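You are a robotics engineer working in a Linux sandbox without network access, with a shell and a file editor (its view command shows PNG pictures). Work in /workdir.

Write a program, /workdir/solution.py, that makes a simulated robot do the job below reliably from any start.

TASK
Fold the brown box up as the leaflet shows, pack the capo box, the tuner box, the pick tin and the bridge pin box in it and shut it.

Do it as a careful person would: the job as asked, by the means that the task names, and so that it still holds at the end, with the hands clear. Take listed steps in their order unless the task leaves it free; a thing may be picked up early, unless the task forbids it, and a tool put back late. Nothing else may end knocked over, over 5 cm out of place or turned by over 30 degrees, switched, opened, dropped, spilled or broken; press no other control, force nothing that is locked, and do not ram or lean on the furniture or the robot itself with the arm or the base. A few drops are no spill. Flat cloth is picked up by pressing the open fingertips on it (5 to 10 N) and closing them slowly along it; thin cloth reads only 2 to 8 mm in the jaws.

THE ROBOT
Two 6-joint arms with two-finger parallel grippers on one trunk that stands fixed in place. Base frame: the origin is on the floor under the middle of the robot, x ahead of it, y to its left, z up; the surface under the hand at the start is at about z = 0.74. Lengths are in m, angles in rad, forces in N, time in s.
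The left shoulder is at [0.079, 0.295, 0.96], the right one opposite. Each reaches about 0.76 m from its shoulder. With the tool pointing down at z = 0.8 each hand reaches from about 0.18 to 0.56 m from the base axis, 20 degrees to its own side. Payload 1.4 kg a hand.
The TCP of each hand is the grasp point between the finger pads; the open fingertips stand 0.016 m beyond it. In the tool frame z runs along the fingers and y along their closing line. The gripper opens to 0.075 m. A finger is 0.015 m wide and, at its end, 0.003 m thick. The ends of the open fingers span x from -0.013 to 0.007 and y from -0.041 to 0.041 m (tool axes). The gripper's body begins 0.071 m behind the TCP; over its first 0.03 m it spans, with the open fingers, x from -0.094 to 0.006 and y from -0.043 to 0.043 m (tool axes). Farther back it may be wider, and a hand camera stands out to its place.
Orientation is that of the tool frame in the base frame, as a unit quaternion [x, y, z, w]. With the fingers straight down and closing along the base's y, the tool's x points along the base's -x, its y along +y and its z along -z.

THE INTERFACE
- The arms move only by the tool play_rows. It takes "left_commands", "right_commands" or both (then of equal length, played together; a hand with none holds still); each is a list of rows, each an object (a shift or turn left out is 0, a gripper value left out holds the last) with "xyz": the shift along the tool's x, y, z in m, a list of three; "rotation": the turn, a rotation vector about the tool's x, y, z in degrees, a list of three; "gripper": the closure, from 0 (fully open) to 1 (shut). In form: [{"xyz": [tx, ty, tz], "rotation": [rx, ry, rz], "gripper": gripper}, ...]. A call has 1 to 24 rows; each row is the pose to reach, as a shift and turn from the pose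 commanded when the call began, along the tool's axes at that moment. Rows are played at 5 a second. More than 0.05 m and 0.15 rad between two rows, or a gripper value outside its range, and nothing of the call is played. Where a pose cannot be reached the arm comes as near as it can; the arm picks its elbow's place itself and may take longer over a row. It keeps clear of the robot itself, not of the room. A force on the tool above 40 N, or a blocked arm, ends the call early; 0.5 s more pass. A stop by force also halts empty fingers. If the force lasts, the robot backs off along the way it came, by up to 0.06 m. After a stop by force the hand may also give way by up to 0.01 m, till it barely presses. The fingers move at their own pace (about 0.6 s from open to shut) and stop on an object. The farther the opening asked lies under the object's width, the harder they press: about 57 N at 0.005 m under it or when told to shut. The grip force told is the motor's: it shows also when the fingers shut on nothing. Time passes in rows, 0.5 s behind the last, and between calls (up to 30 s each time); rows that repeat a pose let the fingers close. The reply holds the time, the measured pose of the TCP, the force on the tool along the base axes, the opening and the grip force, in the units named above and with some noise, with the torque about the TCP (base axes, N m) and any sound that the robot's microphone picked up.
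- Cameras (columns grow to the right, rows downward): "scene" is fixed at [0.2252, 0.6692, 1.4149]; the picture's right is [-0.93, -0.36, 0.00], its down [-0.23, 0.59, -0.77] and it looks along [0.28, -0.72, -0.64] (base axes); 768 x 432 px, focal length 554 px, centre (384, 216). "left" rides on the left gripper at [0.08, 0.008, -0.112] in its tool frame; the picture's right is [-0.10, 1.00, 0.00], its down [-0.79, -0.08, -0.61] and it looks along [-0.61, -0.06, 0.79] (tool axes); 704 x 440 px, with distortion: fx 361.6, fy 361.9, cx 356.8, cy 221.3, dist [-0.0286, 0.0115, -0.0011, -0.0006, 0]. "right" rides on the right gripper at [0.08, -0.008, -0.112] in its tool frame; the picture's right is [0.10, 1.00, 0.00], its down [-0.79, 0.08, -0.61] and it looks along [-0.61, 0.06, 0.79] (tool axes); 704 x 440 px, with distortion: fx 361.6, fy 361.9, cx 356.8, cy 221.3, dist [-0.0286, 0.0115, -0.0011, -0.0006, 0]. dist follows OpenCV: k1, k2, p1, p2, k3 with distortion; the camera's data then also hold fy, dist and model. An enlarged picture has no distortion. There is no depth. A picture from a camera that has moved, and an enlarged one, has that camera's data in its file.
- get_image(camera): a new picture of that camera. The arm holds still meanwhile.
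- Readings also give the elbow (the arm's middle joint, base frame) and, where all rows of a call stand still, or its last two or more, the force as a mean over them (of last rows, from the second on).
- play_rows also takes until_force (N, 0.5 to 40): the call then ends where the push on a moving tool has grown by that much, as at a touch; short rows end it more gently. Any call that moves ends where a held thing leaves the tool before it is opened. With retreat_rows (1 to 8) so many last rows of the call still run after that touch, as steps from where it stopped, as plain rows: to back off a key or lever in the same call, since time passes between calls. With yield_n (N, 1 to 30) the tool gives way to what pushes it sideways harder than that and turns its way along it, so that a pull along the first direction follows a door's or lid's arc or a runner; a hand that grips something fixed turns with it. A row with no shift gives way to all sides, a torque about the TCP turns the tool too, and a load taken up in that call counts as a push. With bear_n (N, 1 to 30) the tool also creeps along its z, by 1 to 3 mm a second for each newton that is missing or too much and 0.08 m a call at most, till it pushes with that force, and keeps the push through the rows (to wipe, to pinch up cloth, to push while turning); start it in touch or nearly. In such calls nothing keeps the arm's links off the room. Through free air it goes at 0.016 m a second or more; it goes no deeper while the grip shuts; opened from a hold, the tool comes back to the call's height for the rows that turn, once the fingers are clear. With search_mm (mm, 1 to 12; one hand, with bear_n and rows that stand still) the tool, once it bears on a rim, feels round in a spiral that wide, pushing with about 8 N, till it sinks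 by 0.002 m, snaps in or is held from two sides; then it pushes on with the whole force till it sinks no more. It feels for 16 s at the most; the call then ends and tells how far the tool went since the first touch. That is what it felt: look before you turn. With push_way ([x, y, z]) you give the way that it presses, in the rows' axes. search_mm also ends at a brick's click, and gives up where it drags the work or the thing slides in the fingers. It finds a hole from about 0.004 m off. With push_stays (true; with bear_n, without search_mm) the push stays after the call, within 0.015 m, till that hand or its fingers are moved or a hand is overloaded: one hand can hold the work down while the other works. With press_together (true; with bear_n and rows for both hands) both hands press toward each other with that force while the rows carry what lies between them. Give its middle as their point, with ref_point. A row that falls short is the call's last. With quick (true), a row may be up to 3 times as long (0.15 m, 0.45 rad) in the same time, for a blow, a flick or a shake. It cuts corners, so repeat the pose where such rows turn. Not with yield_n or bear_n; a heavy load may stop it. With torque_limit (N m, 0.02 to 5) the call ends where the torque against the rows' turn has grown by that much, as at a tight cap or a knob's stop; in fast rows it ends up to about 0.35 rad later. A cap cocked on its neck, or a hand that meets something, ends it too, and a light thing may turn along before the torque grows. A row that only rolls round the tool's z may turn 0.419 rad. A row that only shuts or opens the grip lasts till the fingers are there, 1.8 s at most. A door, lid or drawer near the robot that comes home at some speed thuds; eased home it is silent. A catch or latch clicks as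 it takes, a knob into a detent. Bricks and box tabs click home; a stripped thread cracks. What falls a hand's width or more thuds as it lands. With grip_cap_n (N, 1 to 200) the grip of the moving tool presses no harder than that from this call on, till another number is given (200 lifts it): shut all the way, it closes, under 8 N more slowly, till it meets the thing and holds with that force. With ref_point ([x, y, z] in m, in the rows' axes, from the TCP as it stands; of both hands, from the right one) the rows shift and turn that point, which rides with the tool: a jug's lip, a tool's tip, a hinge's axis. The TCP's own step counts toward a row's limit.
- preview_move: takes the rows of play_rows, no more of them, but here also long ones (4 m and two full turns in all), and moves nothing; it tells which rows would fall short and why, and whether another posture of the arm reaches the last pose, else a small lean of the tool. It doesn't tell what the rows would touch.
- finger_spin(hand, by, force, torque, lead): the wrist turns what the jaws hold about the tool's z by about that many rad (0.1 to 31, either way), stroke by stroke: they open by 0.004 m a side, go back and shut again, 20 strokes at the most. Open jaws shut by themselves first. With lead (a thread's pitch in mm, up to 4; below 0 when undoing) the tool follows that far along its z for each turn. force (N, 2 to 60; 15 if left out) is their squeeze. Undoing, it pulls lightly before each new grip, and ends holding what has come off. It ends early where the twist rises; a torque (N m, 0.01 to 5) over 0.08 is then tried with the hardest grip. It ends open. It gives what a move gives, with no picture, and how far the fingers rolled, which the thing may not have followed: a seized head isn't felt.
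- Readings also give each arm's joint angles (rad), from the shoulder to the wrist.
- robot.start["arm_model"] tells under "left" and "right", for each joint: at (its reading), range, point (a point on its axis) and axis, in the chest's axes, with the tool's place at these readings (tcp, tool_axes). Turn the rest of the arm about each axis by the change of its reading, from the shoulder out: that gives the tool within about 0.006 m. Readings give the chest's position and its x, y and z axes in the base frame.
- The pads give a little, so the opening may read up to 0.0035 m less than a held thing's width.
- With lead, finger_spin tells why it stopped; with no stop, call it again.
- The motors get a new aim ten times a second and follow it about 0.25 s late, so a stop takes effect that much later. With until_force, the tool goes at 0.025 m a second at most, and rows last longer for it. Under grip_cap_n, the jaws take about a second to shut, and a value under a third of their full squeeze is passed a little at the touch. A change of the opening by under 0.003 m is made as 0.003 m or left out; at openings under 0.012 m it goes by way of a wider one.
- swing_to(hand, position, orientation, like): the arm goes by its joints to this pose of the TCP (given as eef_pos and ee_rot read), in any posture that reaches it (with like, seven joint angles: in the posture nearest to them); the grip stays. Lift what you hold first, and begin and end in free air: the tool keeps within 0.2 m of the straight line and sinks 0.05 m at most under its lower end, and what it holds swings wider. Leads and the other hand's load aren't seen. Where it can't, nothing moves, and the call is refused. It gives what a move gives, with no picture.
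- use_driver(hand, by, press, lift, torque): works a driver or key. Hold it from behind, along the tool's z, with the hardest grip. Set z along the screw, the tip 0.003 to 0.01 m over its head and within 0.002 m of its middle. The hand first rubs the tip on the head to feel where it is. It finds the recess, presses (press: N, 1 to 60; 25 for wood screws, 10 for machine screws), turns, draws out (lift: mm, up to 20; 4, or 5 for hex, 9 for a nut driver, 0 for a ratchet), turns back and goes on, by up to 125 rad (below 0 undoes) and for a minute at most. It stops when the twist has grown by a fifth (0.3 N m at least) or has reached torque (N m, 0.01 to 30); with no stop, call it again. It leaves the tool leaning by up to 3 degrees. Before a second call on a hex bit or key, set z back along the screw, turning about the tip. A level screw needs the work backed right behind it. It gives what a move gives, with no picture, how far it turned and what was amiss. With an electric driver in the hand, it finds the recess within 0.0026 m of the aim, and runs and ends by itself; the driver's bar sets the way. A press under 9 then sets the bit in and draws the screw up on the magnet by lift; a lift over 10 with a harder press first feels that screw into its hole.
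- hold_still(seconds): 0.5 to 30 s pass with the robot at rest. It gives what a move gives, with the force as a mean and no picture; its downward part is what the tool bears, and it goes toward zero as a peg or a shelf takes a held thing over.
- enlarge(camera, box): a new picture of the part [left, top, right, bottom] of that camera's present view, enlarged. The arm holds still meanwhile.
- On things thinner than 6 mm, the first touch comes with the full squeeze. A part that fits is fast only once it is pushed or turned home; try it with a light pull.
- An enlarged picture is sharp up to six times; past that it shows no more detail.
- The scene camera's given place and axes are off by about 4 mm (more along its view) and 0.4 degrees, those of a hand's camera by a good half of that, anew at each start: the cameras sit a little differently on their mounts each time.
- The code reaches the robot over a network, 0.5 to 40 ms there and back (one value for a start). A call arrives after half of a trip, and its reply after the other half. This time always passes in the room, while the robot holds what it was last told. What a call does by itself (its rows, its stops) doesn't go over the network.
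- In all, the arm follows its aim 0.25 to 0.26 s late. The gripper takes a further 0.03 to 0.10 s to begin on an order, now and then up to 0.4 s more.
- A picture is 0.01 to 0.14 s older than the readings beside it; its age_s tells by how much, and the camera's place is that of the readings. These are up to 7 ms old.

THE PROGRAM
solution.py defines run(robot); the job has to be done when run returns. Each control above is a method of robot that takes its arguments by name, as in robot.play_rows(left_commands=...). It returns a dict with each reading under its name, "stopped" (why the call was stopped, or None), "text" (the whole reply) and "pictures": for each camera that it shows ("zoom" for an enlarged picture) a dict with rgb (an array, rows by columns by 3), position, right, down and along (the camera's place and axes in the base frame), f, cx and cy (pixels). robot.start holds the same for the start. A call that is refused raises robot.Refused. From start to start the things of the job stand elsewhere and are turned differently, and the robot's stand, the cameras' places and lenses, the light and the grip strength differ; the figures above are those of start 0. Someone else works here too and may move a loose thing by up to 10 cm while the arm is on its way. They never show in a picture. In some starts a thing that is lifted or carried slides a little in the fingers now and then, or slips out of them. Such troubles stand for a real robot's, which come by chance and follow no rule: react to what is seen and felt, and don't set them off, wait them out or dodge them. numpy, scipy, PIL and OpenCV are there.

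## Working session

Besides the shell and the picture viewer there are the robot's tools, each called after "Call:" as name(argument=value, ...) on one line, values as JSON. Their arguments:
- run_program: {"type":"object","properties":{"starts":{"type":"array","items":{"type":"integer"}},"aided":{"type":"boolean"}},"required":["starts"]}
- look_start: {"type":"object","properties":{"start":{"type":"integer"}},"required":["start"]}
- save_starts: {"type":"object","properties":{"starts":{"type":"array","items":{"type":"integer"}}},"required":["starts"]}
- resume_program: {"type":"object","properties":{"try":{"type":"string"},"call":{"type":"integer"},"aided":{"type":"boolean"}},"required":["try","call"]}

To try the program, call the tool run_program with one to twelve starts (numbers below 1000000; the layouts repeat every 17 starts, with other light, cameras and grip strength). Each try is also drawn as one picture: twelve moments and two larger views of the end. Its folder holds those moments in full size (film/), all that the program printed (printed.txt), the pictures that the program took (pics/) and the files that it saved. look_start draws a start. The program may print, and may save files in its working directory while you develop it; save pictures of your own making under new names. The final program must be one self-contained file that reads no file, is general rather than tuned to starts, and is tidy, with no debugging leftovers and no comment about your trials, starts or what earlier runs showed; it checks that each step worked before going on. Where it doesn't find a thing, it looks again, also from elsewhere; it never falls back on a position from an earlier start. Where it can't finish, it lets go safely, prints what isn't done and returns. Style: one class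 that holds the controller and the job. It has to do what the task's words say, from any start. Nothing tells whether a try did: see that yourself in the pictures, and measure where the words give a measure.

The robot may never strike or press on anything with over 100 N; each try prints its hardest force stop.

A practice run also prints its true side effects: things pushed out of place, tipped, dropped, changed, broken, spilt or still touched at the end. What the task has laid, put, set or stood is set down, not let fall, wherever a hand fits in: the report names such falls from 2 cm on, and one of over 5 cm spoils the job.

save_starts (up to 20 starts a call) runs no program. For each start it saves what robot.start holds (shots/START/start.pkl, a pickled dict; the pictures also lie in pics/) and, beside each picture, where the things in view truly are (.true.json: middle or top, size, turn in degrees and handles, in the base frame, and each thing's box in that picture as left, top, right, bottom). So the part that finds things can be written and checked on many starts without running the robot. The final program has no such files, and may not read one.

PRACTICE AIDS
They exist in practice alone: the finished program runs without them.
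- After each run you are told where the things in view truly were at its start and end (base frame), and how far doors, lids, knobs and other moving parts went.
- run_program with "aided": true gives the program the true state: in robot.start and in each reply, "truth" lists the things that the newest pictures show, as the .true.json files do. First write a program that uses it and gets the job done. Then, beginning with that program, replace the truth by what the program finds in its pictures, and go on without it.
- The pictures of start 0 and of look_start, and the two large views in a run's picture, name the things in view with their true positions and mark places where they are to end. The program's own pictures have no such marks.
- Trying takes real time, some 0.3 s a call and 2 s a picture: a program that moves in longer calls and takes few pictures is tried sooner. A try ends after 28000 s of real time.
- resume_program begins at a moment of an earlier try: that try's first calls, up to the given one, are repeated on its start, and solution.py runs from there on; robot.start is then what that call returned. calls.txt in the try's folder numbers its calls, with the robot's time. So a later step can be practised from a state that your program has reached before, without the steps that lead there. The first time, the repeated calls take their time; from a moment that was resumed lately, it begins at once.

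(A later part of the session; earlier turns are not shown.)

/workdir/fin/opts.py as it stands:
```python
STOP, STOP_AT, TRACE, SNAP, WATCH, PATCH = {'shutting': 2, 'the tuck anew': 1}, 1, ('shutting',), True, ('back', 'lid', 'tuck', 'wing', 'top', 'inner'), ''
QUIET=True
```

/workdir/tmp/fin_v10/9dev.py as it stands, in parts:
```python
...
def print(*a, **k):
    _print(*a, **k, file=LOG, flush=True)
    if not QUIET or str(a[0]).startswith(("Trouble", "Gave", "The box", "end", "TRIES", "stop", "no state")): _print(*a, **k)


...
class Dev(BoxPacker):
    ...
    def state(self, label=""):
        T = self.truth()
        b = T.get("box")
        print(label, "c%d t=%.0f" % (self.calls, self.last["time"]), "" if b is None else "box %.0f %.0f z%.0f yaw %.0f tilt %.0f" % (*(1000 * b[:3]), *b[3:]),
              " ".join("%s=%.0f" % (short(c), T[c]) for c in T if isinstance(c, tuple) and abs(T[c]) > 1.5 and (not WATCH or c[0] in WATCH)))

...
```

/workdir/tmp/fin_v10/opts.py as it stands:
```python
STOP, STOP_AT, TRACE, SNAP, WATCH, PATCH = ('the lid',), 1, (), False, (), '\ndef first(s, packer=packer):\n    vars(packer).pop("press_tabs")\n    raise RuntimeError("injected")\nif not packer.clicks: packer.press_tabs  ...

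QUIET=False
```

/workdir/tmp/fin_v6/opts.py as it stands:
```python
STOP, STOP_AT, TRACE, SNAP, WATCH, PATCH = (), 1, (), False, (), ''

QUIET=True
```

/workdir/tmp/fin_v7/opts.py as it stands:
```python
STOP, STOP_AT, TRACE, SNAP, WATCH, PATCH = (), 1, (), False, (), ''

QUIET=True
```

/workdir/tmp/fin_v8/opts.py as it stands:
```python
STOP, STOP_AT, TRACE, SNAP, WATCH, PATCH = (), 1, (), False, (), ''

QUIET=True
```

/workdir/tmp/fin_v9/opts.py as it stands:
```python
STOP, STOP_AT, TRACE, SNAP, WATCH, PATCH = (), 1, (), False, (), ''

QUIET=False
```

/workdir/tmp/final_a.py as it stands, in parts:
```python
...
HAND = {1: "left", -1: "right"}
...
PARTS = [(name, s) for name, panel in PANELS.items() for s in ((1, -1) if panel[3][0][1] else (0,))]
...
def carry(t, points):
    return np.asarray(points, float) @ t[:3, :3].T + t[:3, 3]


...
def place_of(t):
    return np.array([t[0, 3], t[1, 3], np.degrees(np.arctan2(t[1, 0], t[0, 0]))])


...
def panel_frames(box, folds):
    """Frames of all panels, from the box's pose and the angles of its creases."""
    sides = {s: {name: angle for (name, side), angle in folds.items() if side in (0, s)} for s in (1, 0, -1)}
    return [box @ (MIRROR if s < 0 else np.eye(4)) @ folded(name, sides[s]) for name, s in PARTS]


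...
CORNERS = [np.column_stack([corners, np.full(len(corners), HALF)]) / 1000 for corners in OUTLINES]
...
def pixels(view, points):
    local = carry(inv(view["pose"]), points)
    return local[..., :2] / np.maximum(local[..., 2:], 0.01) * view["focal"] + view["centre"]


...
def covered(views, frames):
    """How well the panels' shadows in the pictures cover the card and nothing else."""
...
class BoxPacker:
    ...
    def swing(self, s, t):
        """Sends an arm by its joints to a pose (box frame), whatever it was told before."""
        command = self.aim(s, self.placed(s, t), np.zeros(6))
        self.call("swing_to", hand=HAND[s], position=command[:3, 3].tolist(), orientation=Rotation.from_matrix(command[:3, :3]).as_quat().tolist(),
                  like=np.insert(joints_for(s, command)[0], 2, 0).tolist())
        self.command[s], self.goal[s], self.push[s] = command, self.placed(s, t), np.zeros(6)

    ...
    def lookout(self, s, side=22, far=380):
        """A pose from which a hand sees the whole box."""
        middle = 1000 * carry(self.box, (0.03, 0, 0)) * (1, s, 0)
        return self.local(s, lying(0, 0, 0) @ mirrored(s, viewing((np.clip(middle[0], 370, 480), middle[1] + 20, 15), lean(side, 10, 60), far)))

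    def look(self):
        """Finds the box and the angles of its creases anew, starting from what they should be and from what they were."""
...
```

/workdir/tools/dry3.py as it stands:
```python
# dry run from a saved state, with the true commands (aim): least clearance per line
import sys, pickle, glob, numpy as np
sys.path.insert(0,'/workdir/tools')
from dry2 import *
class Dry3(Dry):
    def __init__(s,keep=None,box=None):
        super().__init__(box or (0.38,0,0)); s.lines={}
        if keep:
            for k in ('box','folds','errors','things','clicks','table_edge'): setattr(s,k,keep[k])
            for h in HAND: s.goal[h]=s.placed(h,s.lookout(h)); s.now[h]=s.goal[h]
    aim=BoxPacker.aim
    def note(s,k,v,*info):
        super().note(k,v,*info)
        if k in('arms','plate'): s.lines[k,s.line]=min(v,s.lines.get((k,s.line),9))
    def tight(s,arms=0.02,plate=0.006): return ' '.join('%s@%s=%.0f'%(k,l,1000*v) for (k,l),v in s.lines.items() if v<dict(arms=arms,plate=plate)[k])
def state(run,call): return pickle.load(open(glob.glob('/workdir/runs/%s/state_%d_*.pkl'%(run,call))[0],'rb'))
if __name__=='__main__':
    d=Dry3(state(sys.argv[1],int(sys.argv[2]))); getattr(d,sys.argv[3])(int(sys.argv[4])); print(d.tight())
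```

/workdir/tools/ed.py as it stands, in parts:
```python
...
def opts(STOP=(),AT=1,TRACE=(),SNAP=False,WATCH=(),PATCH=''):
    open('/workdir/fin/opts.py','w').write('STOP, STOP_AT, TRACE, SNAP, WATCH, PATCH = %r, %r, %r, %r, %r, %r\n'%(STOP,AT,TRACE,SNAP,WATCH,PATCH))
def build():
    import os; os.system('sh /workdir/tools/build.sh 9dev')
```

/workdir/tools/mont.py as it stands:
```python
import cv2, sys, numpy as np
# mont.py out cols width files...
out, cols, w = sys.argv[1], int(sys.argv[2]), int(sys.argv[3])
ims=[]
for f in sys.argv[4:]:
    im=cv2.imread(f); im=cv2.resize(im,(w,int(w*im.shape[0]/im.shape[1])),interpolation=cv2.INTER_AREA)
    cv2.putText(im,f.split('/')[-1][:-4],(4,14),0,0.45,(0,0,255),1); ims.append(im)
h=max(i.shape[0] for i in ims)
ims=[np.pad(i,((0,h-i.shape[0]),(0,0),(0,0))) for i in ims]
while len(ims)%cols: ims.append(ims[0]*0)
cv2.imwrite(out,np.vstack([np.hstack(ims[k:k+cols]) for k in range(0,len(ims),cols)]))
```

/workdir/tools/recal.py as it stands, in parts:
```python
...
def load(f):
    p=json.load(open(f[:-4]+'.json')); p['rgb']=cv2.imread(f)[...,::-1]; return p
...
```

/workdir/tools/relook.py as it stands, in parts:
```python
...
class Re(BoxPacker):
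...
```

Call:
run_program(starts=[205], aided=true)

```text
start 205: the program ran to its end; ended at 710 s after 461 calls; force stops 0; side effects: none; picture: runs/176_start205/film.png
truly, at the start (base frame, m): brown box middle [0.463, 0.014, 0.741], turned -99.0 degrees; capo box middle [0.413, 0.232, 0.749], turned -27.0 degrees; brown box inside top [0.465, 0.013, 0.743], turned -99.0 degrees; tuner box middle [0.37, -0.255, 0.749], turned 92.0 degrees; pick tin middle [0.612, 0.182, 0.748], turned -154.0 degrees; bridge pin box middle [0.57, -0.189, 0.748], turned -2.0 degrees; brown box right front ear middle [0.353, -0.08, 0.741], turned to -0.0 degrees (shut 90.0, open 0.0); brown box left front ear middle [0.386, 0.136, 0.741], turned to -0.0 degrees (shut 90.0, open 0.0); brown box inner wall middle [0.321, 0.035, 0.741], turned to 0.0 degrees (shut 90.0, open 0.0); brown box right side middle [0.447, -0.094, 0.741], turned to 0.0 degrees (shut 90.0, open 0.0); brown box wall top middle [0.347, 0.031, 0.741], turned to -0.0 degrees (shut 90.0, open 0.0); brown box front wall middle [0.372, 0.027, 0.741], turned to -0.0 degrees (shut 90.0, open 0.0); brown box left side middle [0.479, 0.122, 0.741], turned to 0.0 degrees (shut 90.0, open 0.0); brown box right back ear middle [0.537, -0.108, 0.741], turned to 0.0 degrees (shut 90.0, open 0.0); power lead middle [0.352, -0.362, 0.743]; power plug middle [0.46, -0.341, 0.746], turned -90.0 degrees
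truly, at the end (base frame, m): brown box middle [0.386, 0.018, 0.741], turned -89.0 degrees; capo box middle [0.357, 0.05, 0.752], turned -88.0 degrees; brown box left lid wing middle [0.389, 0.1, 0.771], turned to 89.3 degrees (shut 90.0, open 0.0); brown box left side middle [0.385, 0.104, 0.764], turned to 89.1 degrees (shut 90.0, open 0.0); brown box right lid wing middle [0.391, -0.065, 0.771], turned to 88.5 degrees (shut 90.0, open 0.0); brown box right side middle [0.387, -0.069, 0.764], turned to 89.0 degrees (shut 90.0, open 0.0); brown box left front ear middle [0.32, 0.075, 0.764], turned to 89.6 degrees (shut 90.0, open 0.0); brown box right front ear middle [0.321, -0.042, 0.764], turned to 89.6 degrees (shut 90.0, open 0.0); brown box wall top middle [0.32, 0.017, 0.787], turned to 84.0 degrees (shut 90.0, open 0.0); brown box lid middle [0.393, 0.018, 0.788], turned to 91.9 degrees (shut 90.0, open 0.0); brown box lid flap middle [0.329, 0.017, 0.771], turned to 87.4 degrees (shut 90.0, open 0.0); brown box inner wall middle [0.324, 0.017, 0.765], turned to 95.0 degrees (shut 90.0, open 0.0); brown box front wall middle [0.317, 0.017, 0.764], turned to 89.4 degrees (shut 90.0, open 0.0); brown box back wall middle [0.457, 0.018, 0.764], turned to 87.1 degrees (shut 90.0, open 0.0); power lead middle [0.352, -0.362, 0.743]; power plug middle [0.46, -0.341, 0.746], turned -90.0 degrees
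truly, parts that move: brown box right front ear turns from 90 (shut) to 0 (open) degrees: -0 at the start, -76.6 to 161.6 on the way, 89.6 at the end; brown box left front ear turns from 90 (shut) to 0 (open) degrees: -0 at the start, -78.3 to 161.6 on the way, 89.6 at the end; brown box inner wall turns from 90 (shut) to 0 (open) degrees: 0 at the start, -1.1 to 128 on the way, 95 at the end; brown box right side turns from 90 (shut) to 0 (open) degrees: 0 at the start, 0 to 160.3 on the way, 89 at the end; brown box wall top turns from 90 (shut) to 0 (open) degrees: -0 at the start, -0.8 to 85.6 on the way, 84 at the end; brown box front wall turns from 90 (shut) to 0 (open) degrees: -0 at the start, -7 to 90.7 on the way, 89.4 at the end; brown box left side turns from 90 (shut) to 0 (open) degrees: 0 at the start, 0 to 160.8 on the way, 89.1 at the end; brown box right back ear turns from 90 (shut) to 0 (open) degrees: 0 at the start, -76.6 to 168.2 on the way, 89.3 at the end
The box is folded, packed and shut.
end c461 t=710 box 386 18 z741 yaw 1 tilt 0 Lwing=89 Rwing=88 top=84 lid=92 back=88
TRIES {'packing the pick tin': 2} troubles ()
```

```bash
cd /workdir && L=$(ls -d runs/*_start205 | tail -1)/log.txt; head -4 $L; sed -n '/== the tuck/,$p' $L | grep -v "inspect\|previews\|slid\|under\|found\|plan"
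```

```text
== the calibration 
calibrated t=78 cpu 9.8 box [460.4   6.2  -9.1]
   left [-0.3 -1.7  0.5 -0.7 -1.7  1.5] [1.4 0.1 0.7] [-0.12 -0.02  0.05] [-1.5 -3.  -3.1]
   right [-0.5 -1.5  1.  -0.5  1.4 -3.2] [ 1.8 -0.6  7. ] [-0.07  0.14 -0.19] [-2.4  3.  -2.8]
== the tuck -1
  look[260] t=471 box 395 7 1 off -2 -7 -1 back=42 lid=40 tuck=51 644/665
== squaring the front wall +1
  look[272] t=491 box 395 7 1 off -2 -7 -1 top=68(84) 646/663
== packing the capo box 
  look[300] t=525 box 395 7 1 off -2 -7 -1 top=66(84) back=40 lid=40 633/650
== packing the tuner box 
  look[330] t=558 box 395 6 1 off -2 -8 -1 top=66(84) back=41 lid=40 673/685
== packing the pick tin 
  look[344] t=576 box 394 7 1 off -3 -7 -1 top=65(84) back=41 lid=40 643/663
== packing the pick tin 
  look[369] t=612 box 395 7 1 off -2 -7 -1 top=64(84) back=40 lid=40 630/649
== packing the bridge pin box 
  look[405] t=658 box 394 7 1 off -3 -7 -1 top=63(84) back=40 lid=40 653/661
== placing the full box +1
  look[414] t=671 box 387 9 1 off -3 -7 -0 top=62(84) 671/692
== shutting the lid -1
  travel:798 c418 t=674 box 390 16 z741 yaw 1 tilt 0 top=84 Rwing=89 inner=95 lid=41 tuck=50 back=38
         l tip [-100.  -29.   95.] err [-6. -1. -1.] gap 0.0 | r tip [157. 132.  85.] err [-1. -2. -2.] gap 23.6
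  shut:1279 c419 t=676 box 390 16 z741 yaw 1 tilt 0 top=84 inner=95 lid=42 Rwing=89 tuck=50 back=38
         l tip [-76. -23.  35.] err [-2.  5. -2.] gap 0.0 | r tip [159.  29.  79.] err [-5. -4.  2.] gap 23.6
  shut:1282 c426 t=682 box 390 16 z741 yaw 1 tilt 0 top=84 inner=95 Rwing=89 lid=54 back=58
         l tip [-74. -28.  37.] err [ 0. -0.  0.] gap 0.0 | r tip [88. 41. 71.] err [ 6. -3.  0.] gap 74.5
  shut:1284 c428 t=683 box 389 18 z741 yaw 2 tilt 0 top=84 inner=95 lid=50 back=69 Rwing=89
         l tip [-74. -28.  36.] err [-0.  0. -0.] gap 0.0 | r tip [78. 14. 66.] err [5. 2. 2.] gap 74.7
  shut:1284 c430 t=684 box 389 18 z741 yaw 2 tilt 0 top=84 inner=95 lid=50 back=91 Rwing=89 tuck=50
         l tip [-73. -27.  36.] err [1. 1. 0.] gap 0.0 | r tip [54. 14. 61.] err [-1.  0. -4.] gap 74.7
  shut:1284 c432 t=686 box 389 18 z741 yaw 2 tilt 0 top=84 inner=95 lid=64 tuck=50 back=91 Rwing=89
         l tip [-73. -27.  36.] err [ 1.  1. -0.] gap 0.0 | r tip [44. 18. 55.] err [-1. -0. -3.] gap 74.7
  shut:1285 c434 t=689 box 388 18 z741 yaw 2 tilt 0 tuck=53 top=84 lid=65 back=90 inner=95 Rwing=89
         l tip [-99. -22.  64.] err [ 5. -0. -2.] gap 0.0 | r tip [45. 18. 55.] err [-1. -1. -3.] gap 74.7
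  guide_tuck:1310 c441 t=694 box 388 18 z741 yaw 1 tilt 0 tuck=61 top=84 lid=68 inner=95 back=87 Rwing=89
         l tip [-89. -24.  67.] err [-3. -2. -0.] gap 0.0 | r tip [45. 17. 55.] err [ 0. -1. -3.] gap 74.7
  guide_tuck:1310 c443 t=695 box 387 18 z741 yaw 1 tilt 0 tuck=75 top=84 lid=69 inner=95 back=86 Rwing=89
         l tip [-78. -21.  60.] err [-6.  1. -6.] gap 0.0 | r tip [46. 18. 55.] err [ 1. -0. -3.] gap 74.7
  guide_tuck:1310 c445 t=697 box 387 18 z741 yaw 1 tilt 0 tuck=97 top=84 lid=66 inner=95 back=85 Rwing=89
         l tip [-59. -19.  60.] err [ 3.  3. -4.] gap 0.0 | r tip [47. 18. 59.] err [ 1. -0.  1.] gap 74.7
  guide_tuck:1310 c447 t=698 box 387 18 z741 yaw 1 tilt 0 tuck=105 top=84 lid=65 inner=95 Rwing=89 back=86
         l tip [-54. -19.  58.] err [ 1.  3. -4.] gap 0.0 | r tip [44. 18. 62.] err [ 0. -2.  5.] gap 74.7
  guide_tuck:1310 c449 t=699 box 387 18 z741 yaw 1 tilt 0 tuck=106 top=84 inner=95 lid=73 Rwing=89 back=84
         l tip [-54. -20.  57.] err [1. 2. 0.] gap 0.0 | r tip [42. 22. 58.] err [ 1. -0.  4.] gap 74.7
  guide_tuck:1310 c451 t=700 box 387 18 z741 yaw 1 tilt 0 tuck=104 top=84 inner=95 lid=80 Rwing=89 back=86
         l tip [-57. -21.  55.] err [-1.  1.  2.] gap 0.0 | r tip [38. 24. 51.] err [-1.  0.  1.] gap 74.9
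  guide_tuck:1314 c453 t=702 box 387 18 z741 yaw 1 tilt 0 lid=83 Rwing=89 back=86 tuck=92 top=84 inner=95
         l tip [-88. -28. 104.] err [ 3. -6.  1.] gap 0.0 | r tip [39. 25. 50.] err [ 1.  1. -0.] gap 74.7
  shut:1289 c455 t=705 box 386 18 z741 yaw 1 tilt 0 top=84 tuck=88 inner=95 lid=92 back=87 Rwing=88
         l tip [-45.   2.  53.] err [-2.  2.  0.] gap 0.0 | r tip [39. 24. 67.] err [ 0.  0. -3.] gap 74.5
  shut:1292 c457 t=707 box 386 18 z741 yaw 1 tilt 0 top=84 lid=92 tuck=87 inner=95 Rwing=88 back=88
         l tip [-42.  -1.  99.] err [ 1. -1. -2.] gap 0.0 | r tip [ 36.  50. 114.] err [-3. -4. -6.] gap 74.5
  look[458] t=710 box 384 11 0 off -2 -7 -1 top=62(84) back=89 lid=90 tuck=88 Lwing=91 Rwing=95(88) 691/691
The box is folded, packed and shut.
end c461 t=710 box 386 18 z741 yaw 1 tilt 0 Lwing=89 Rwing=88 top=84 lid=92 back=88
TRIES {'packing the pick tin': 2} troubles ()
```

```bash
cd /workdir && python3 - <<'E'
import sys; sys.path.insert(0,'/workdir/tools')
from ed import *
opts(STOP={'shutting':2,'the tuck anew':1},TRACE=('shutting',),SNAP=True,WATCH=('back','lid','tuck','wing','top','inner'),PATCH='''
for s in HAND: packer.swing(s, packer.lookout(s))
packer.stages = ["shutting_steps"]
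type(packer).placed_well = lambda *a: True
''')
open('/workdir/fin/opts.py','a').write('QUIET=False\nSTATE=("176_start205","405")\n')
build()
E
```

```text
(no output)
```

Call:
resume_program(try="175_start205", call=408, aided=true)

```text
start 205: the program ran to its end; ended at 708 s after 56 calls; force stops 0; side effects: none; picture: runs/177_start205/film.png
truly, at the start (base frame, m): brown box middle [0.463, 0.014, 0.741], turned -99.0 degrees; capo box middle [0.413, 0.232, 0.749], turned -27.0 degrees; brown box inside top [0.465, 0.013, 0.743], turned -99.0 degrees; tuner box middle [0.37, -0.255, 0.749], turned 92.0 degrees; pick tin middle [0.612, 0.182, 0.748], turned -154.0 degrees; bridge pin box middle [0.57, -0.189, 0.748], turned -2.0 degrees; brown box right front ear middle [0.353, -0.08, 0.741], turned to -0.0 degrees (shut 90.0, open 0.0); brown box left front ear middle [0.386, 0.136, 0.741], turned to -0.0 degrees (shut 90.0, open 0.0); brown box inner wall middle [0.321, 0.035, 0.741], turned to 0.0 degrees (shut 90.0, open 0.0); brown box right side middle [0.447, -0.094, 0.741], turned to 0.0 degrees (shut 90.0, open 0.0); brown box wall top middle [0.347, 0.031, 0.741], turned to -0.0 degrees (shut 90.0, open 0.0); brown box front wall middle [0.372, 0.027, 0.741], turned to -0.0 degrees (shut 90.0, open 0.0); brown box left side middle [0.479, 0.122, 0.741], turned to 0.0 degrees (shut 90.0, open 0.0); brown box right back ear middle [0.537, -0.108, 0.741], turned to 0.0 degrees (shut 90.0, open 0.0); power lead middle [0.352, -0.362, 0.743]; power plug middle [0.46, -0.341, 0.746], turned -90.0 degrees
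truly, at the end (base frame, m): brown box middle [0.385, 0.008, 0.741], turned -84.0 degrees; capo box middle [0.353, 0.041, 0.752], turned -84.0 degrees; brown box inside top [0.387, 0.008, 0.743], turned -84.0 degrees; tuner box middle [0.417, -0.026, 0.752], turned 99.0 degrees; pick tin middle [0.404, 0.053, 0.751], turned 95.0 degrees; bridge pin box middle [0.364, -0.034, 0.751], turned 97.0 degrees; brown box left lid wing middle [0.442, 0.096, 0.838], turned to 89.3 degrees (shut 90.0, open 0.0); brown box lid flap middle [0.435, 0.013, 0.905], turned to 65.6 degrees (shut 90.0, open 0.0); brown box right lid wing middle [0.46, -0.072, 0.839], turned to 71.4 degrees (shut 90.0, open 0.0); brown box left side middle [0.376, 0.094, 0.764], turned to 89.2 degrees (shut 90.0, open 0.0); brown box right side middle [0.394, -0.079, 0.764], turned to 88.7 degrees (shut 90.0, open 0.0); brown box lid middle [0.467, 0.016, 0.839], turned to 51.0 degrees (shut 90.0, open 0.0); brown box right front ear middle [0.325, -0.057, 0.765], turned to 89.9 degrees (shut 90.0, open 0.0); brown box left front ear middle [0.313, 0.059, 0.764], turned to 89.6 degrees (shut 90.0, open 0.0); brown box left back ear middle [0.446, 0.076, 0.764], turned to 86.4 degrees (shut 90.0, open 0.0); brown box wall top middle [0.319, 0.001, 0.787], turned to 83.3 degrees (shut 90.0, open 0.0)
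truly, parts that move: brown box right front ear turns from 90 (shut) to 0 (open) degrees: -0 at the start, -76.5 to 161.7 on the way, 89.9 at the end; brown box left front ear turns from 90 (shut) to 0 (open) degrees: -0 at the start, -78.9 to 163.2 on the way, 89.6 at the end; brown box inner wall turns from 90 (shut) to 0 (open) degrees: 0 at the start, -1.3 to 128.1 on the way, 95.7 at the end; brown box right side turns from 90 (shut) to 0 (open) degrees: 0 at the start, 0 to 160.3 on the way, 88.7 at the end; brown box wall top turns from 90 (shut) to 0 (open) degrees: -0 at the start, -1.2 to 85.4 on the way, 83.3 at the end; brown box front wall turns from 90 (shut) to 0 (open) degrees: -0 at the start, -6.4 to 90.7 on the way, 89.4 at the end; brown box left side turns from 90 (shut) to 0 (open) degrees: 0 at the start, 0 to 161 on the way, 89.2 at the end; brown box right back ear turns from 90 (shut) to 0 (open) degrees: 0 at the start, -76.4 to 167.6 on the way, 85.3 at the end
  77.] err [26. -5. 13.] gap 0.0
  guide_tuck:1310 c439 t=691 box 394 0 z741 yaw -3 tilt 0 tuck=114 lid=44 top=84 Lwing=89 inner=95 back=90
         l tip [49. 15. 73.] err [ 6. -4. 16.] gap 74.7 | r tip [-40. -29.  74.] err [15. -7. 12.] gap 0.0
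  guide_tuck:1310 c441 t=692 box 389 1 z741 yaw -2 tilt 0 top=84 lid=44 inner=95 tuck=107 Lwing=89 back=90
         l tip [45. 14. 75.] err [ 4. -8. 22.] gap 74.5 | r tip [-58. -23.  55.] err [-3. -1. -2.] gap 0.0
  guide_tuck:1310 c443 t=694 box 389 1 z741 yaw -2 tilt 0 top=84 lid=44 inner=95 tuck=107 Lwing=89 back=91
         l tip [45. 11. 78.] err [  7. -12.  27.] gap 74.3 | r tip [-57. -22.  55.] err [-1.  0.  2.] gap 0.0
  guide_tuck:1310 c445 t=694 box 389 1 z741 yaw -2 tilt 0 top=84 lid=44 inner=95 tuck=108 back=91 Lwing=89
         l tip [45. 11. 78.] err [  6. -12.  28.] gap 74.3 | r tip [-57. -21.  55.] err [-1.  1.  2.] gap 0.0
  guide_tuck:1310 c447 t=695 box 389 1 z741 yaw -2 tilt 0 top=84 lid=44 inner=95 tuck=108 back=91 Lwing=89
         l tip [45. 11. 79.] err [  6. -12.  28.] gap 74.3 | r tip [-57. -21.  54.] err [-1.  1.  1.] gap 0.0
  guide_tuck:1310 c449 t=696 box 388 1 z741 yaw -2 tilt 0 top=84 lid=44 inner=96 tuck=109 back=91 Lwing=89
         l tip [45. 11. 79.] err [  6. -13.  28.] gap 74.3 | r tip [-57. -21.  54.] err [-1.  1.  1.] gap 0.0
  guide_tuck:1310 c451 t=697 box 388 1 z741 yaw -2 tilt 0 top=83 lid=44 inner=96 tuck=109 back=91 Lwing=89
         l tip [45. 11. 79.] err [  6. -13.  28.] gap 74.3 | r tip [-57. -21.  53.] err [-1.  1.  0.] gap 0.0
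  guide_tuck:1314 c453 t=700 box 388 1 z741 yaw -2 tilt 0 lid=43 tuck=67 top=83 back=91 Lwing=89 inner=96
         l tip [51. 10. 83.] err [ 13. -13.  33.] gap 74.7 | r tip [-90. -25. 102.] err [ 1. -3. -1.] gap 0.0
  shut:1289 c455 t=703 box 388 1 z741 yaw -2 tilt 0 top=83 inner=96 lid=44 tuck=102 Lwing=89 back=90
         l tip [54. 16. 87.] err [16. -8. 16.] gap 74.5 | r tip [-52.  -0.  51.] err [-9. -0. -1.] gap 0.0
  shut:1292 c457 t=705 box 386 8 z741 yaw 4 tilt 0 tuck=67 Lwing=89 lid=54 top=83 inner=96 Rwing=72 back=74
         l tip [ 41.  52. 117.] err [ 2. -1. -4.] gap 74.5 | r tip [-46.  -3.  99.] err [-3. -3. -2.] gap 0.0
  look[458] t=708 box 384 2 5 off -1 -6 -1 top=61(83) back=55(52) lid=48(51) tuck=74(66) Lwing=87(89) Rwing=92(71) 569/596
stop before shutting the lid
end c461 t=708 box 385 8 z741 yaw 6 tilt 0 Lwing=89 tuck=66 Rwing=71 lid=51 top=83 back=52
TRIES {'packing the pick tin': 2, 'shutting the lid': 2} troubles ()
```

```bash
cd /workdir && head -24 runs/177_start205/log.txt; ls runs/177_start205/pics/*zoom*png | tr '\n' ' '; python3 tools/mont.py tmp/m177.png 3 460 $(ls runs/177_start205/pics/*zoom*png | head -9)
```

```text
  look[407] t=663 box 395 -4 -2 off -2 -7 -0 top=63(84) back=40 lid=42 Rwing=96(73) 645/670
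== shutting the lid +1
  travel:798 c411 t=666 box 397 3 z741 yaw -2 tilt 0 top=84 Lwing=89 inner=95 lid=43 tuck=50 back=38
         l tip [154. 138.  85.] err [-2.  4. -2.] gap 24.1 | r tip [-99. -30.  95.] err [-5. -2. -1.] gap 0.0
  shut:1279 c412 t=668 box 397 3 z741 yaw -2 tilt 0 top=84 inner=95 lid=43 Lwing=89 tuck=50 back=38
         l tip [156.  32.  80.] err [-5. -2.  2.] gap 24.1 | r tip [-77. -25.  35.] err [-3.  3. -1.] gap 0.0
  shut:1282 c418 t=674 box 397 3 z741 yaw -1 tilt 0 top=84 inner=95 Lwing=89 lid=55 back=57
         l tip [89. 46. 69.] err [ 7.  2. -1.] gap 74.5 | r tip [-73. -28.  36.] err [ 1.  0. -0.] gap 0.0
  shut:1284 c420 t=676 box 395 -1 z741 yaw -3 tilt 0 top=84 inner=95 lid=51 back=68 Lwing=89
         l tip [78. 16. 63.] err [ 5.  4. -1.] gap 74.5 | r tip [-74. -27.  35.] err [-0.  1. -1.] gap 0.0
  shut:1284 c422 t=677 box 395 0 z741 yaw -3 tilt 0 top=84 inner=95 lid=43 back=90 Lwing=89
         l tip [53. 16. 62.] err [-2.  2. -3.] gap 74.7 | r tip [-73. -26.  35.] err [ 0.  2. -1.] gap 0.0
  shut:1284 c424 t=678 box 395 0 z741 yaw -3 tilt 0 top=84 inner=95 lid=43 Lwing=89 back=91
         l tip [51. 13. 77.] err [ 6. -5. 19.] gap 74.5 | r tip [-73. -27.  36.] err [ 1.  1. -1.] gap 0.0
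  shut:1285 c426 t=682 box 395 0 z741 yaw -3 tilt 0 lid=43 top=84 Lwing=89 inner=95 back=90 tuck=92
         l tip [54. 13. 77.] err [ 9. -5. 19.] gap 74.7 | r tip [-112.  -26.   66.] err [-8. -4.  0.] gap 0.0
  guide_tuck:1310 c433 t=687 box 395 0 z741 yaw -3 tilt 0 top=84 lid=44 inner=95 Lwing=89 back=90 tuck=114
         l tip [55. 13. 77.] err [ 9. -5. 19.] gap 74.7 | r tip [-98. -22.  66.] err [-12.  -0.  -1.] gap 0.0
  guide_tuck:1310 c435 t=688 box 395 0 z741 yaw -3 tilt 0 top=84 inner=95 lid=44 Lwing=89 back=89 tuck=125
         l tip [53. 14. 75.] err [ 7. -4. 17.] gap 74.5 | r tip [-82. -14.  53.] err [-10.   8. -13.] gap 0.0
  guide_tuck:1310 c437 t=690 box 395 0 z741 yaw -3 tilt 0 tuck=119 lid=45 top=84 Lwing=89 back=89 inner=95
         l tip [49. 16. 72.] err [ 4. -3. 13.] gap 74.7 | r tip [-36. -27.  77.] err [26. -5. 13.] gap 0.0
  guide_tuck:1310 c439 t=691 box 394 0 z741 yaw -3 tilt 0 tuck=114 lid=44 top=84 Lwing=89 inner=95 back=90
         l tip [49. 15. 73.] err [ 6. -4. 16.] gap 74.7 | r tip [-40. -29.  74.] err [15. -7. 12.] gap 0.0
runs/177_start205/pics/463_zoom.png runs/177_start205/pics/469_zoom.png runs/177_start205/pics/471_zoom.png runs/177_start205/pics/473_zoom.png runs/177_start205/pics/476_zoom.png runs/177_start205/pics/478_zoom.png runs/177_start205/pics/485_zoom.png runs/177_start205/pics/487_zoom.png runs/177_start205/pics/489_zoom.png runs/177_start205/pics/491_zoom.png runs/177_start205/pics/493_zoom.png runs/177_start205/pics/495_zoom.png runs/177_start205/pics/497_zoom.png runs/177_start205/pics/499_zoom.png runs/177_start205/pics/501_zoom.png runs/177_start205/pics/503_zoom.png runs/177_start205/pics/505_zoom.png runs/177_start205/pics/507_zoom.png runs/177_start205/pics/509_zoom.png 
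```

View /workdir/tmp/m177.png

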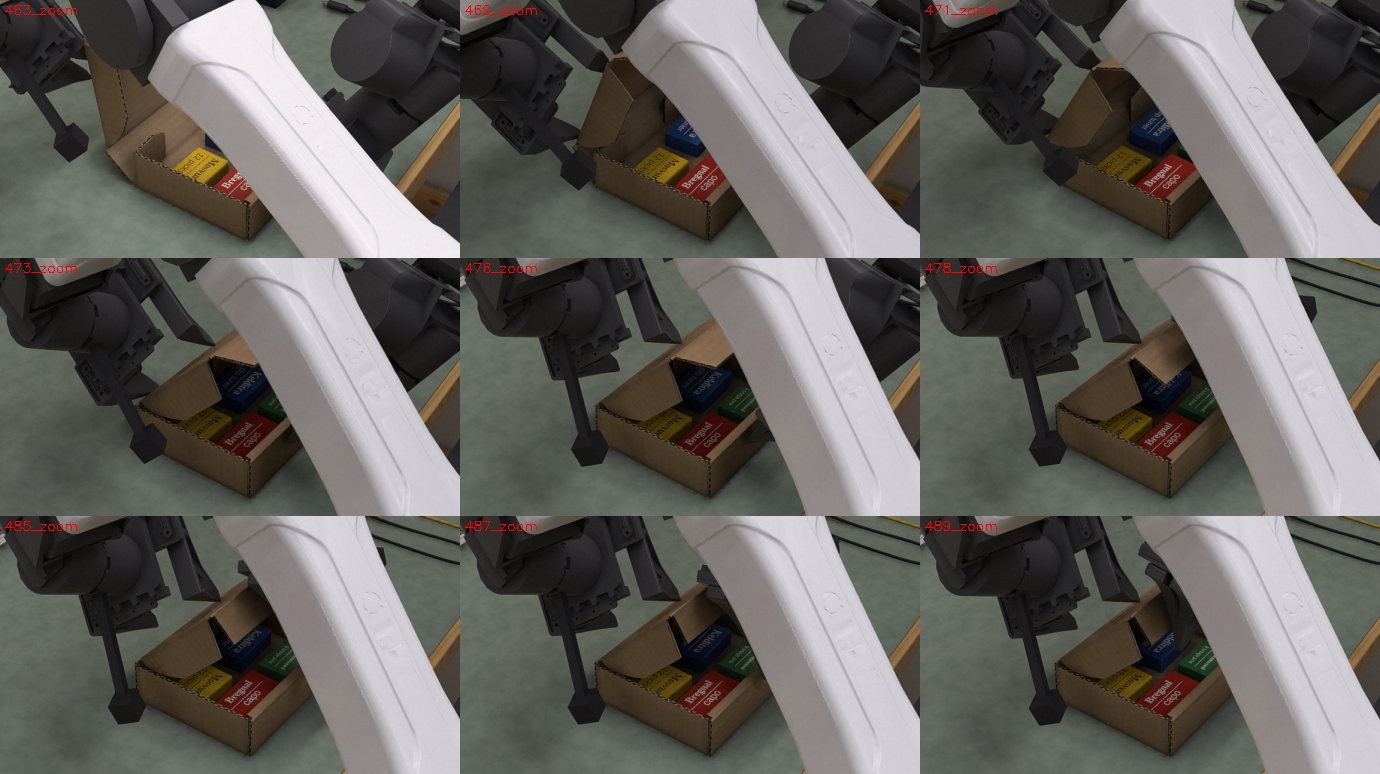

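```bash
cd /workdir && ls runs/175_start205/pics | grep png | head -60 | tr '\n' ' '; echo; grep -n get_image runs/175_start205/calls.txt | awk '{print $1,$2}' | cut -d: -f2 | head -60 | tr '\n' ';'; echo; grep "look\[\|==" runs/176_start205/log.txt | head -34
```

```text
000_left.png 000_right.png 000_scene.png 005_left.png 006_right.png 010_left.png 012_left.png 015_left.png 017_left.png 020_left.png 022_left.png 024_left.png 027_left.png 031_right.png 033_right.png 036_right.png 038_right.png 041_right.png 043_right.png 046_right.png 048_right.png 060_left.png 061_right.png 089_left.png 090_right.png 111_left.png 112_right.png 121_left.png 122_right.png 137_left.png 138_right.png 152_left.png 153_right.png 172_left.png 173_right.png 207_left.png 208_right.png 216_left.png 217_right.png 234_left.png 235_right.png 267_left.png 268_right.png 297_left.png 298_right.png 310_left.png 311_right.png 323_left.png 324_right.png 326_left.png 329_left.png 336_left.png 347_left.png 352_left.png 354_left.png 355_right.png 357_right.png 360_right.png 367_right.png 378_right.png 
4 6.3;5 6.5;8 11.4;10 13.7;12 16.6;14 19.3;16 23.5;18 25.8;20 28.4;22 30.7;25 38.3;27 41.2;29 44.4;31 47.4;33 51.8;35 54.4;37 57.1;39 59.6;48 80.8;49 80.9;71 134.6;72 134.7;89 167.6;90 167.6;98 180.3;99 180.4;111 212.5;112 212.6;124 244.5;125 244.6;141 282.8;142 282.9;173 332.0;174 332.1;182 344.7;183 344.8;198 375.8;199 375.9;229 417.2;230 417.3;258 456.5;259 456.6;270 479.5;271 479.6;282 500.4;283 500.5;285 503.6;288 507.0;295 511.9;305 525.4;310 532.6;312 536.0;313 536.0;315 539.3;318 541.5;325 547.2;335 558.9;340 566.4;342 569.2;343 569.3;
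== the calibration 
  look[46] t=81 box 459 6 -9 off -4 -8 -0  495/501
== the left side +1
  look[69] t=135 box 458 5 -9 off -5 -7 -1 Lside=91(88) Rside=10 Lfear=-43 Lbear=-42 569/576
== the right side -1
  look[86] t=167 box 458 6 -9 off -5 -7 -1 Lside=91(88) Rside=93(90) Lfear=-42 Rfear=-39 Lbear=-42 Rbear=-39 640/644
== placing the box +1
  look[95] t=180 box 424 5 -5 off -5 -8 -1 Lside=91(88) Rside=93(90) 625/629
== the left ears +1
  look[108] t=212 box 425 5 -4 off -4 -8 -0 Lside=96(92) Rside=93(90) Lfear=85(83) Rfear=-38 Lbear=85 Rbear=-39 604/608
== the right ears -1
  look[121] t=244 box 425 6 -5 off -4 -7 -1 Lside=97(92) Rside=96(91) Lfear=85(83) Rfear=85(83) Lbear=85 Rbear=85 589/592
== creasing the ends +1
  look[138] t=282 box 423 3 -4 off -2 -7 -0 front=14 top=9(1) inner=58(61) back=11 Lside=93(88) Rside=91(87) 588/610
== the front wall -1
  look[169] t=330 box 426 2 -4 off -3 -8 -0 front=90 top=71(81) inner=97 693/716
== placing the tray +1
  look[178] t=343 box 380 6 -2 off -3 -7 -1 top=71(81) 718/744
== the lid -1
  look[194] t=374 box 383 8 -1 off -2 -6 -0 back=39 lid=50 590/610
== the left wing +1
  look[224] t=413 box 387 11 -1 off -3 -7 -0 back=45 lid=46 Lwing=95(92) 624/639
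== the right wing -1
  look[248] t=448 box 391 7 -0 off -2 -6 -0 back=46 lid=43 Lwing=95(89) Rwing=93(89) 672/690
== the tuck -1
  look[260] t=471 box 395 7 1 off -2 -7 -1 back=42 lid=40 tuck=51 644/665
== squaring the front wall +1
  look[272] t=491 box 395 7 1 off -2 -7 -1 top=68(84) 646/663
== packing the capo box 
  look[300] t=525 box 395 7 1 off -2 -7 -1 top=66(84) back=40 lid=40 633/650
== packing the tuner box 
  look[330] t=558 box 395 6 1 off -2 -8 -1 top=66(84) back=41 lid=40 673/685
== packing the pick tin 
  look[344] t=576 box 394 7 1 off -3 -7 -1 top=65(84) back=41 lid=40 643/663
```

```bash
cd /workdir && cat > tmp/t2.py <<'E'
import sys; sys.path.insert(0,'/workdir/tools')
from relook import *
R='/workdir/runs/175_start205/'
seq=[(224,267),(248,297),(260,310),(272,323),(300,354),(330,385),(344,398),(369,426),(405,453)]
ims=[]
for call,p in seq:
    keep=state('176_start205',call); keep['worked']=['back','lid','wing']
    r=Re(keep,[R+'pics/%03d_left.png'%p,R+'pics/%03d_right.png'%(p+1)],(0,0))
    try: r.look()
    except RuntimeError as e: print(p,e); continue
    print(p,(place_of(r.box)*(1000,1000,1)).round(),{k:round(v) for k,v in r.folds.items() if k[0] in ('back','lid','wing','tuck')})
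    for w in (55,65,72,80,88,95,105):
        f=dict(r.folds); f['wing',-1]=w; print('  %d:%.0f'%(w,covered(r.views,panel_frames(r.box,f))),end='')
    print()
    if p in (297,310,453):
        row=[]
        for v,h in zip(r.views,('left','right')):
            im=r.pics[h]['rgb'][...,::-1].copy()
            P=r.pics[h]; im=cv2.undistort(im,np.array([[P['f'],0,P['cx']],[0,P['fy'],P['cy']],[0,0,1]]),np.array(P['dist']))
            im=cv2.resize(im,None,fx=2,fy=2)
            for w,c in ((73,(0,0,255)),(90,(255,255,0))):
                f=dict(r.folds); f['wing',-1]=w; k=PARTS.index(('wing',-1))
                cv2.polylines(im,[(2*pixels(v,carry(panel_frames(r.box,f)[k],CORNERS[k]))).astype(np.int32)],True,c,1)
            row.append(im[200:700,600:1200] if h=='left' else im[100:600,250:850])
        ims.append(np.hstack(row))
cv2.imwrite('/workdir/tmp/d2.png',np.vstack(ims))
E
python3 tmp/t2.py
```

```text
267 [387.   6.  -2.] {('back', 0): 45, ('lid', 0): 46, ('tuck', 0): -3, ('wing', 1): 95, ('wing', -1): -1}
  55:18995  65:18994  72:18994  80:18994  88:18993  95:18993  105:18993
297 [392.  -2.  -1.] {('back', 0): 45, ('lid', 0): 45, ('tuck', 0): -1, ('wing', 1): 95, ('wing', -1): 94}
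  55:18775  65:18776  72:18776  80:18776  88:18776  95:18776  105:18776
310 [396.  -4.  -2.] {('back', 0): 42, ('lid', 0): 42, ('tuck', 0): 51, ('wing', 1): 96, ('wing', -1): 95}
  55:18674  65:18673  72:18673  80:18673  88:18673  95:18674  105:18674
323 [396.  -4.  -2.] {('back', 0): 42, ('lid', 0): 41, ('tuck', 0): 52, ('wing', 1): 96, ('wing', -1): 95}
  55:18644  65:18644  72:18644  80:18644  88:18644  95:18644  105:18644
354 [396.  -2.  -2.] {('back', 0): 41, ('lid', 0): 41, ('tuck', 0): 51, ('wing', 1): 97, ('wing', -1): 96}
  55:15630  65:15630  72:15630  80:15630  88:15630  95:15630  105:15630
385 [396.  -4.  -2.] {('back', 0): 40, ('lid', 0): 42, ('tuck', 0): 52, ('wing', 1): 97, ('wing', -1): 97}
  55:13338  65:13338  72:13338  80:13338  88:13338  95:13338  105:13338
398 [395.  -3.  -1.] {('back', 0): 40, ('lid', 0): 42, ('tuck', 0): 52, ('wing', 1): 94, ('wing', -1): 97}
  55:13998  65:13998  72:13998  80:13998  88:13998  95:13998  105:13998
426 [396.  -2.  -1.] {('back', 0): 40, ('lid', 0): 42, ('tuck', 0): 51, ('wing', 1): 94, ('wing', -1): 97}
  55:10959  65:10959  72:10959  80:10959  88:10959  95:10959  105:10959
453 [395.  -4.  -2.] {('back', 0): 40, ('lid', 0): 41, ('tuck', 0): 52, ('wing', 1): 95, ('wing', -1): 97}
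  55:10604  65:10604  72:10604  80:10604  88:10604  95:10604  105:10604
```

View /workdir/tmp/d2.png

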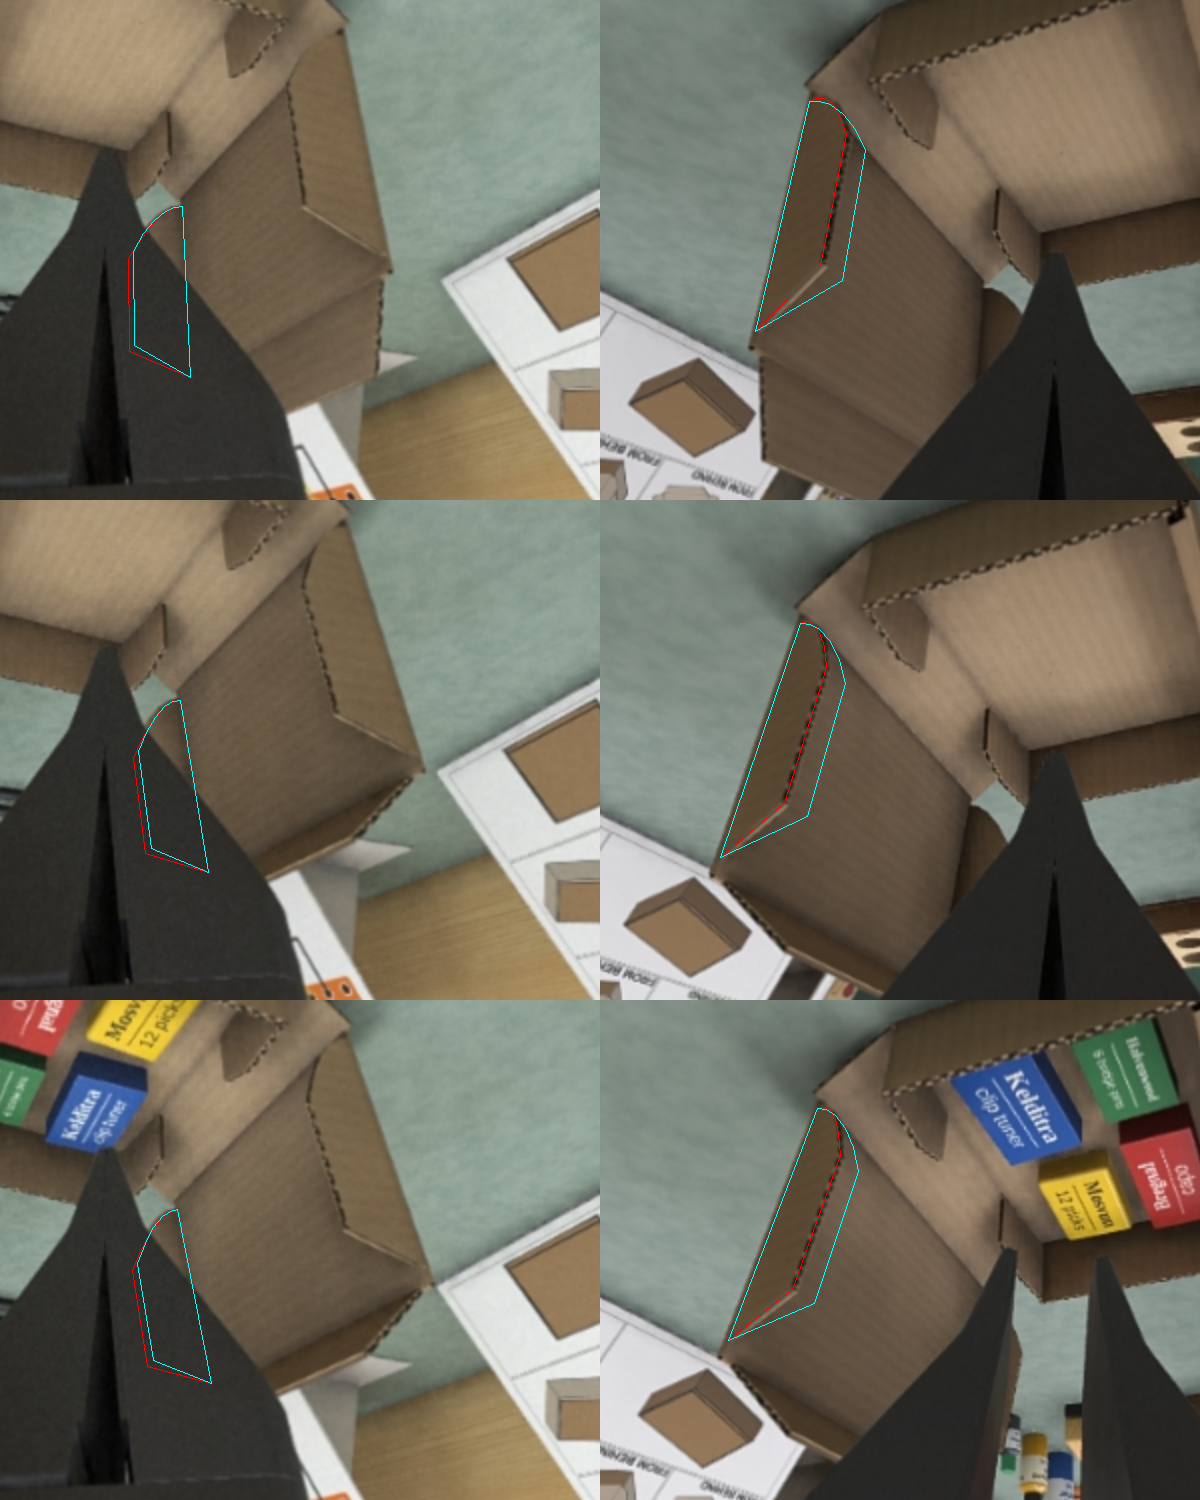

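```bash
cd /workdir && cat runs/166_start131/pics/$(ls runs/166_start131/pics | grep left.json | sed -n 25p) | head -c 900; echo; nproc; ls -d runs/1{46,49,50,57,66}_* | wc -l; python3 - <<'E'
import pickle,glob
k=pickle.load(open(glob.glob('/workdir/runs/166_start131/state_255_*')[0],'rb'))
print(k.keys()); print([ (t['name'],t.get('now')) for t in k['last'].get('truth',[])])
E
ls runs/166_start131/pics | sed -n 60,70p
```

```text
{"position": [0.3504, 0.1412, 1.1142], "right": [0.6991, -0.7073, -0.1045], "down": [-0.61, -0.6663, 0.4289], "along": [-0.373, -0.2361, -0.8973], "f": 361.6, "cx": 356.8, "cy": 221.3, "fy": 361.9, "dist": [-0.0286, 0.0115, -0.0011, -0.0006, 0], "model": "radial", "age_s": 0.088}
2
60
dict_keys(['command', 'mount', 'errors', 'goal', 'push', 'gap', 'box', 'folds', 'seen', 'worked', 'clicks', 'lifted', 'stages', 'things', 'table_edge', 'tries', 'runs', 'scene', 'calls', 'last'])
[('brown box', None), ('capo box', None), ('brown box inside', None), ('tuner box', None), ('pick tin', None), ('bridge pin box', None), ('brown box right lid wing', 87.6), ('brown box left lid wing', 88.3), ('brown box lid flap', 0.8), ('brown box right back ear', 86.0), ('brown box right side', 89.6), ('brown box lid', 46.6), ('brown box back wall', 41.5), ('brown box left back ear', 87.2), ('brown box right front ear', 89.6), ('brown box left side', 90.0)]
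138_left.png
139_right.json
139_right.png
154_left.json
154_left.png
155_right.json
155_right.png
173_left.json
173_left.png
174_right.json
174_right.png
```

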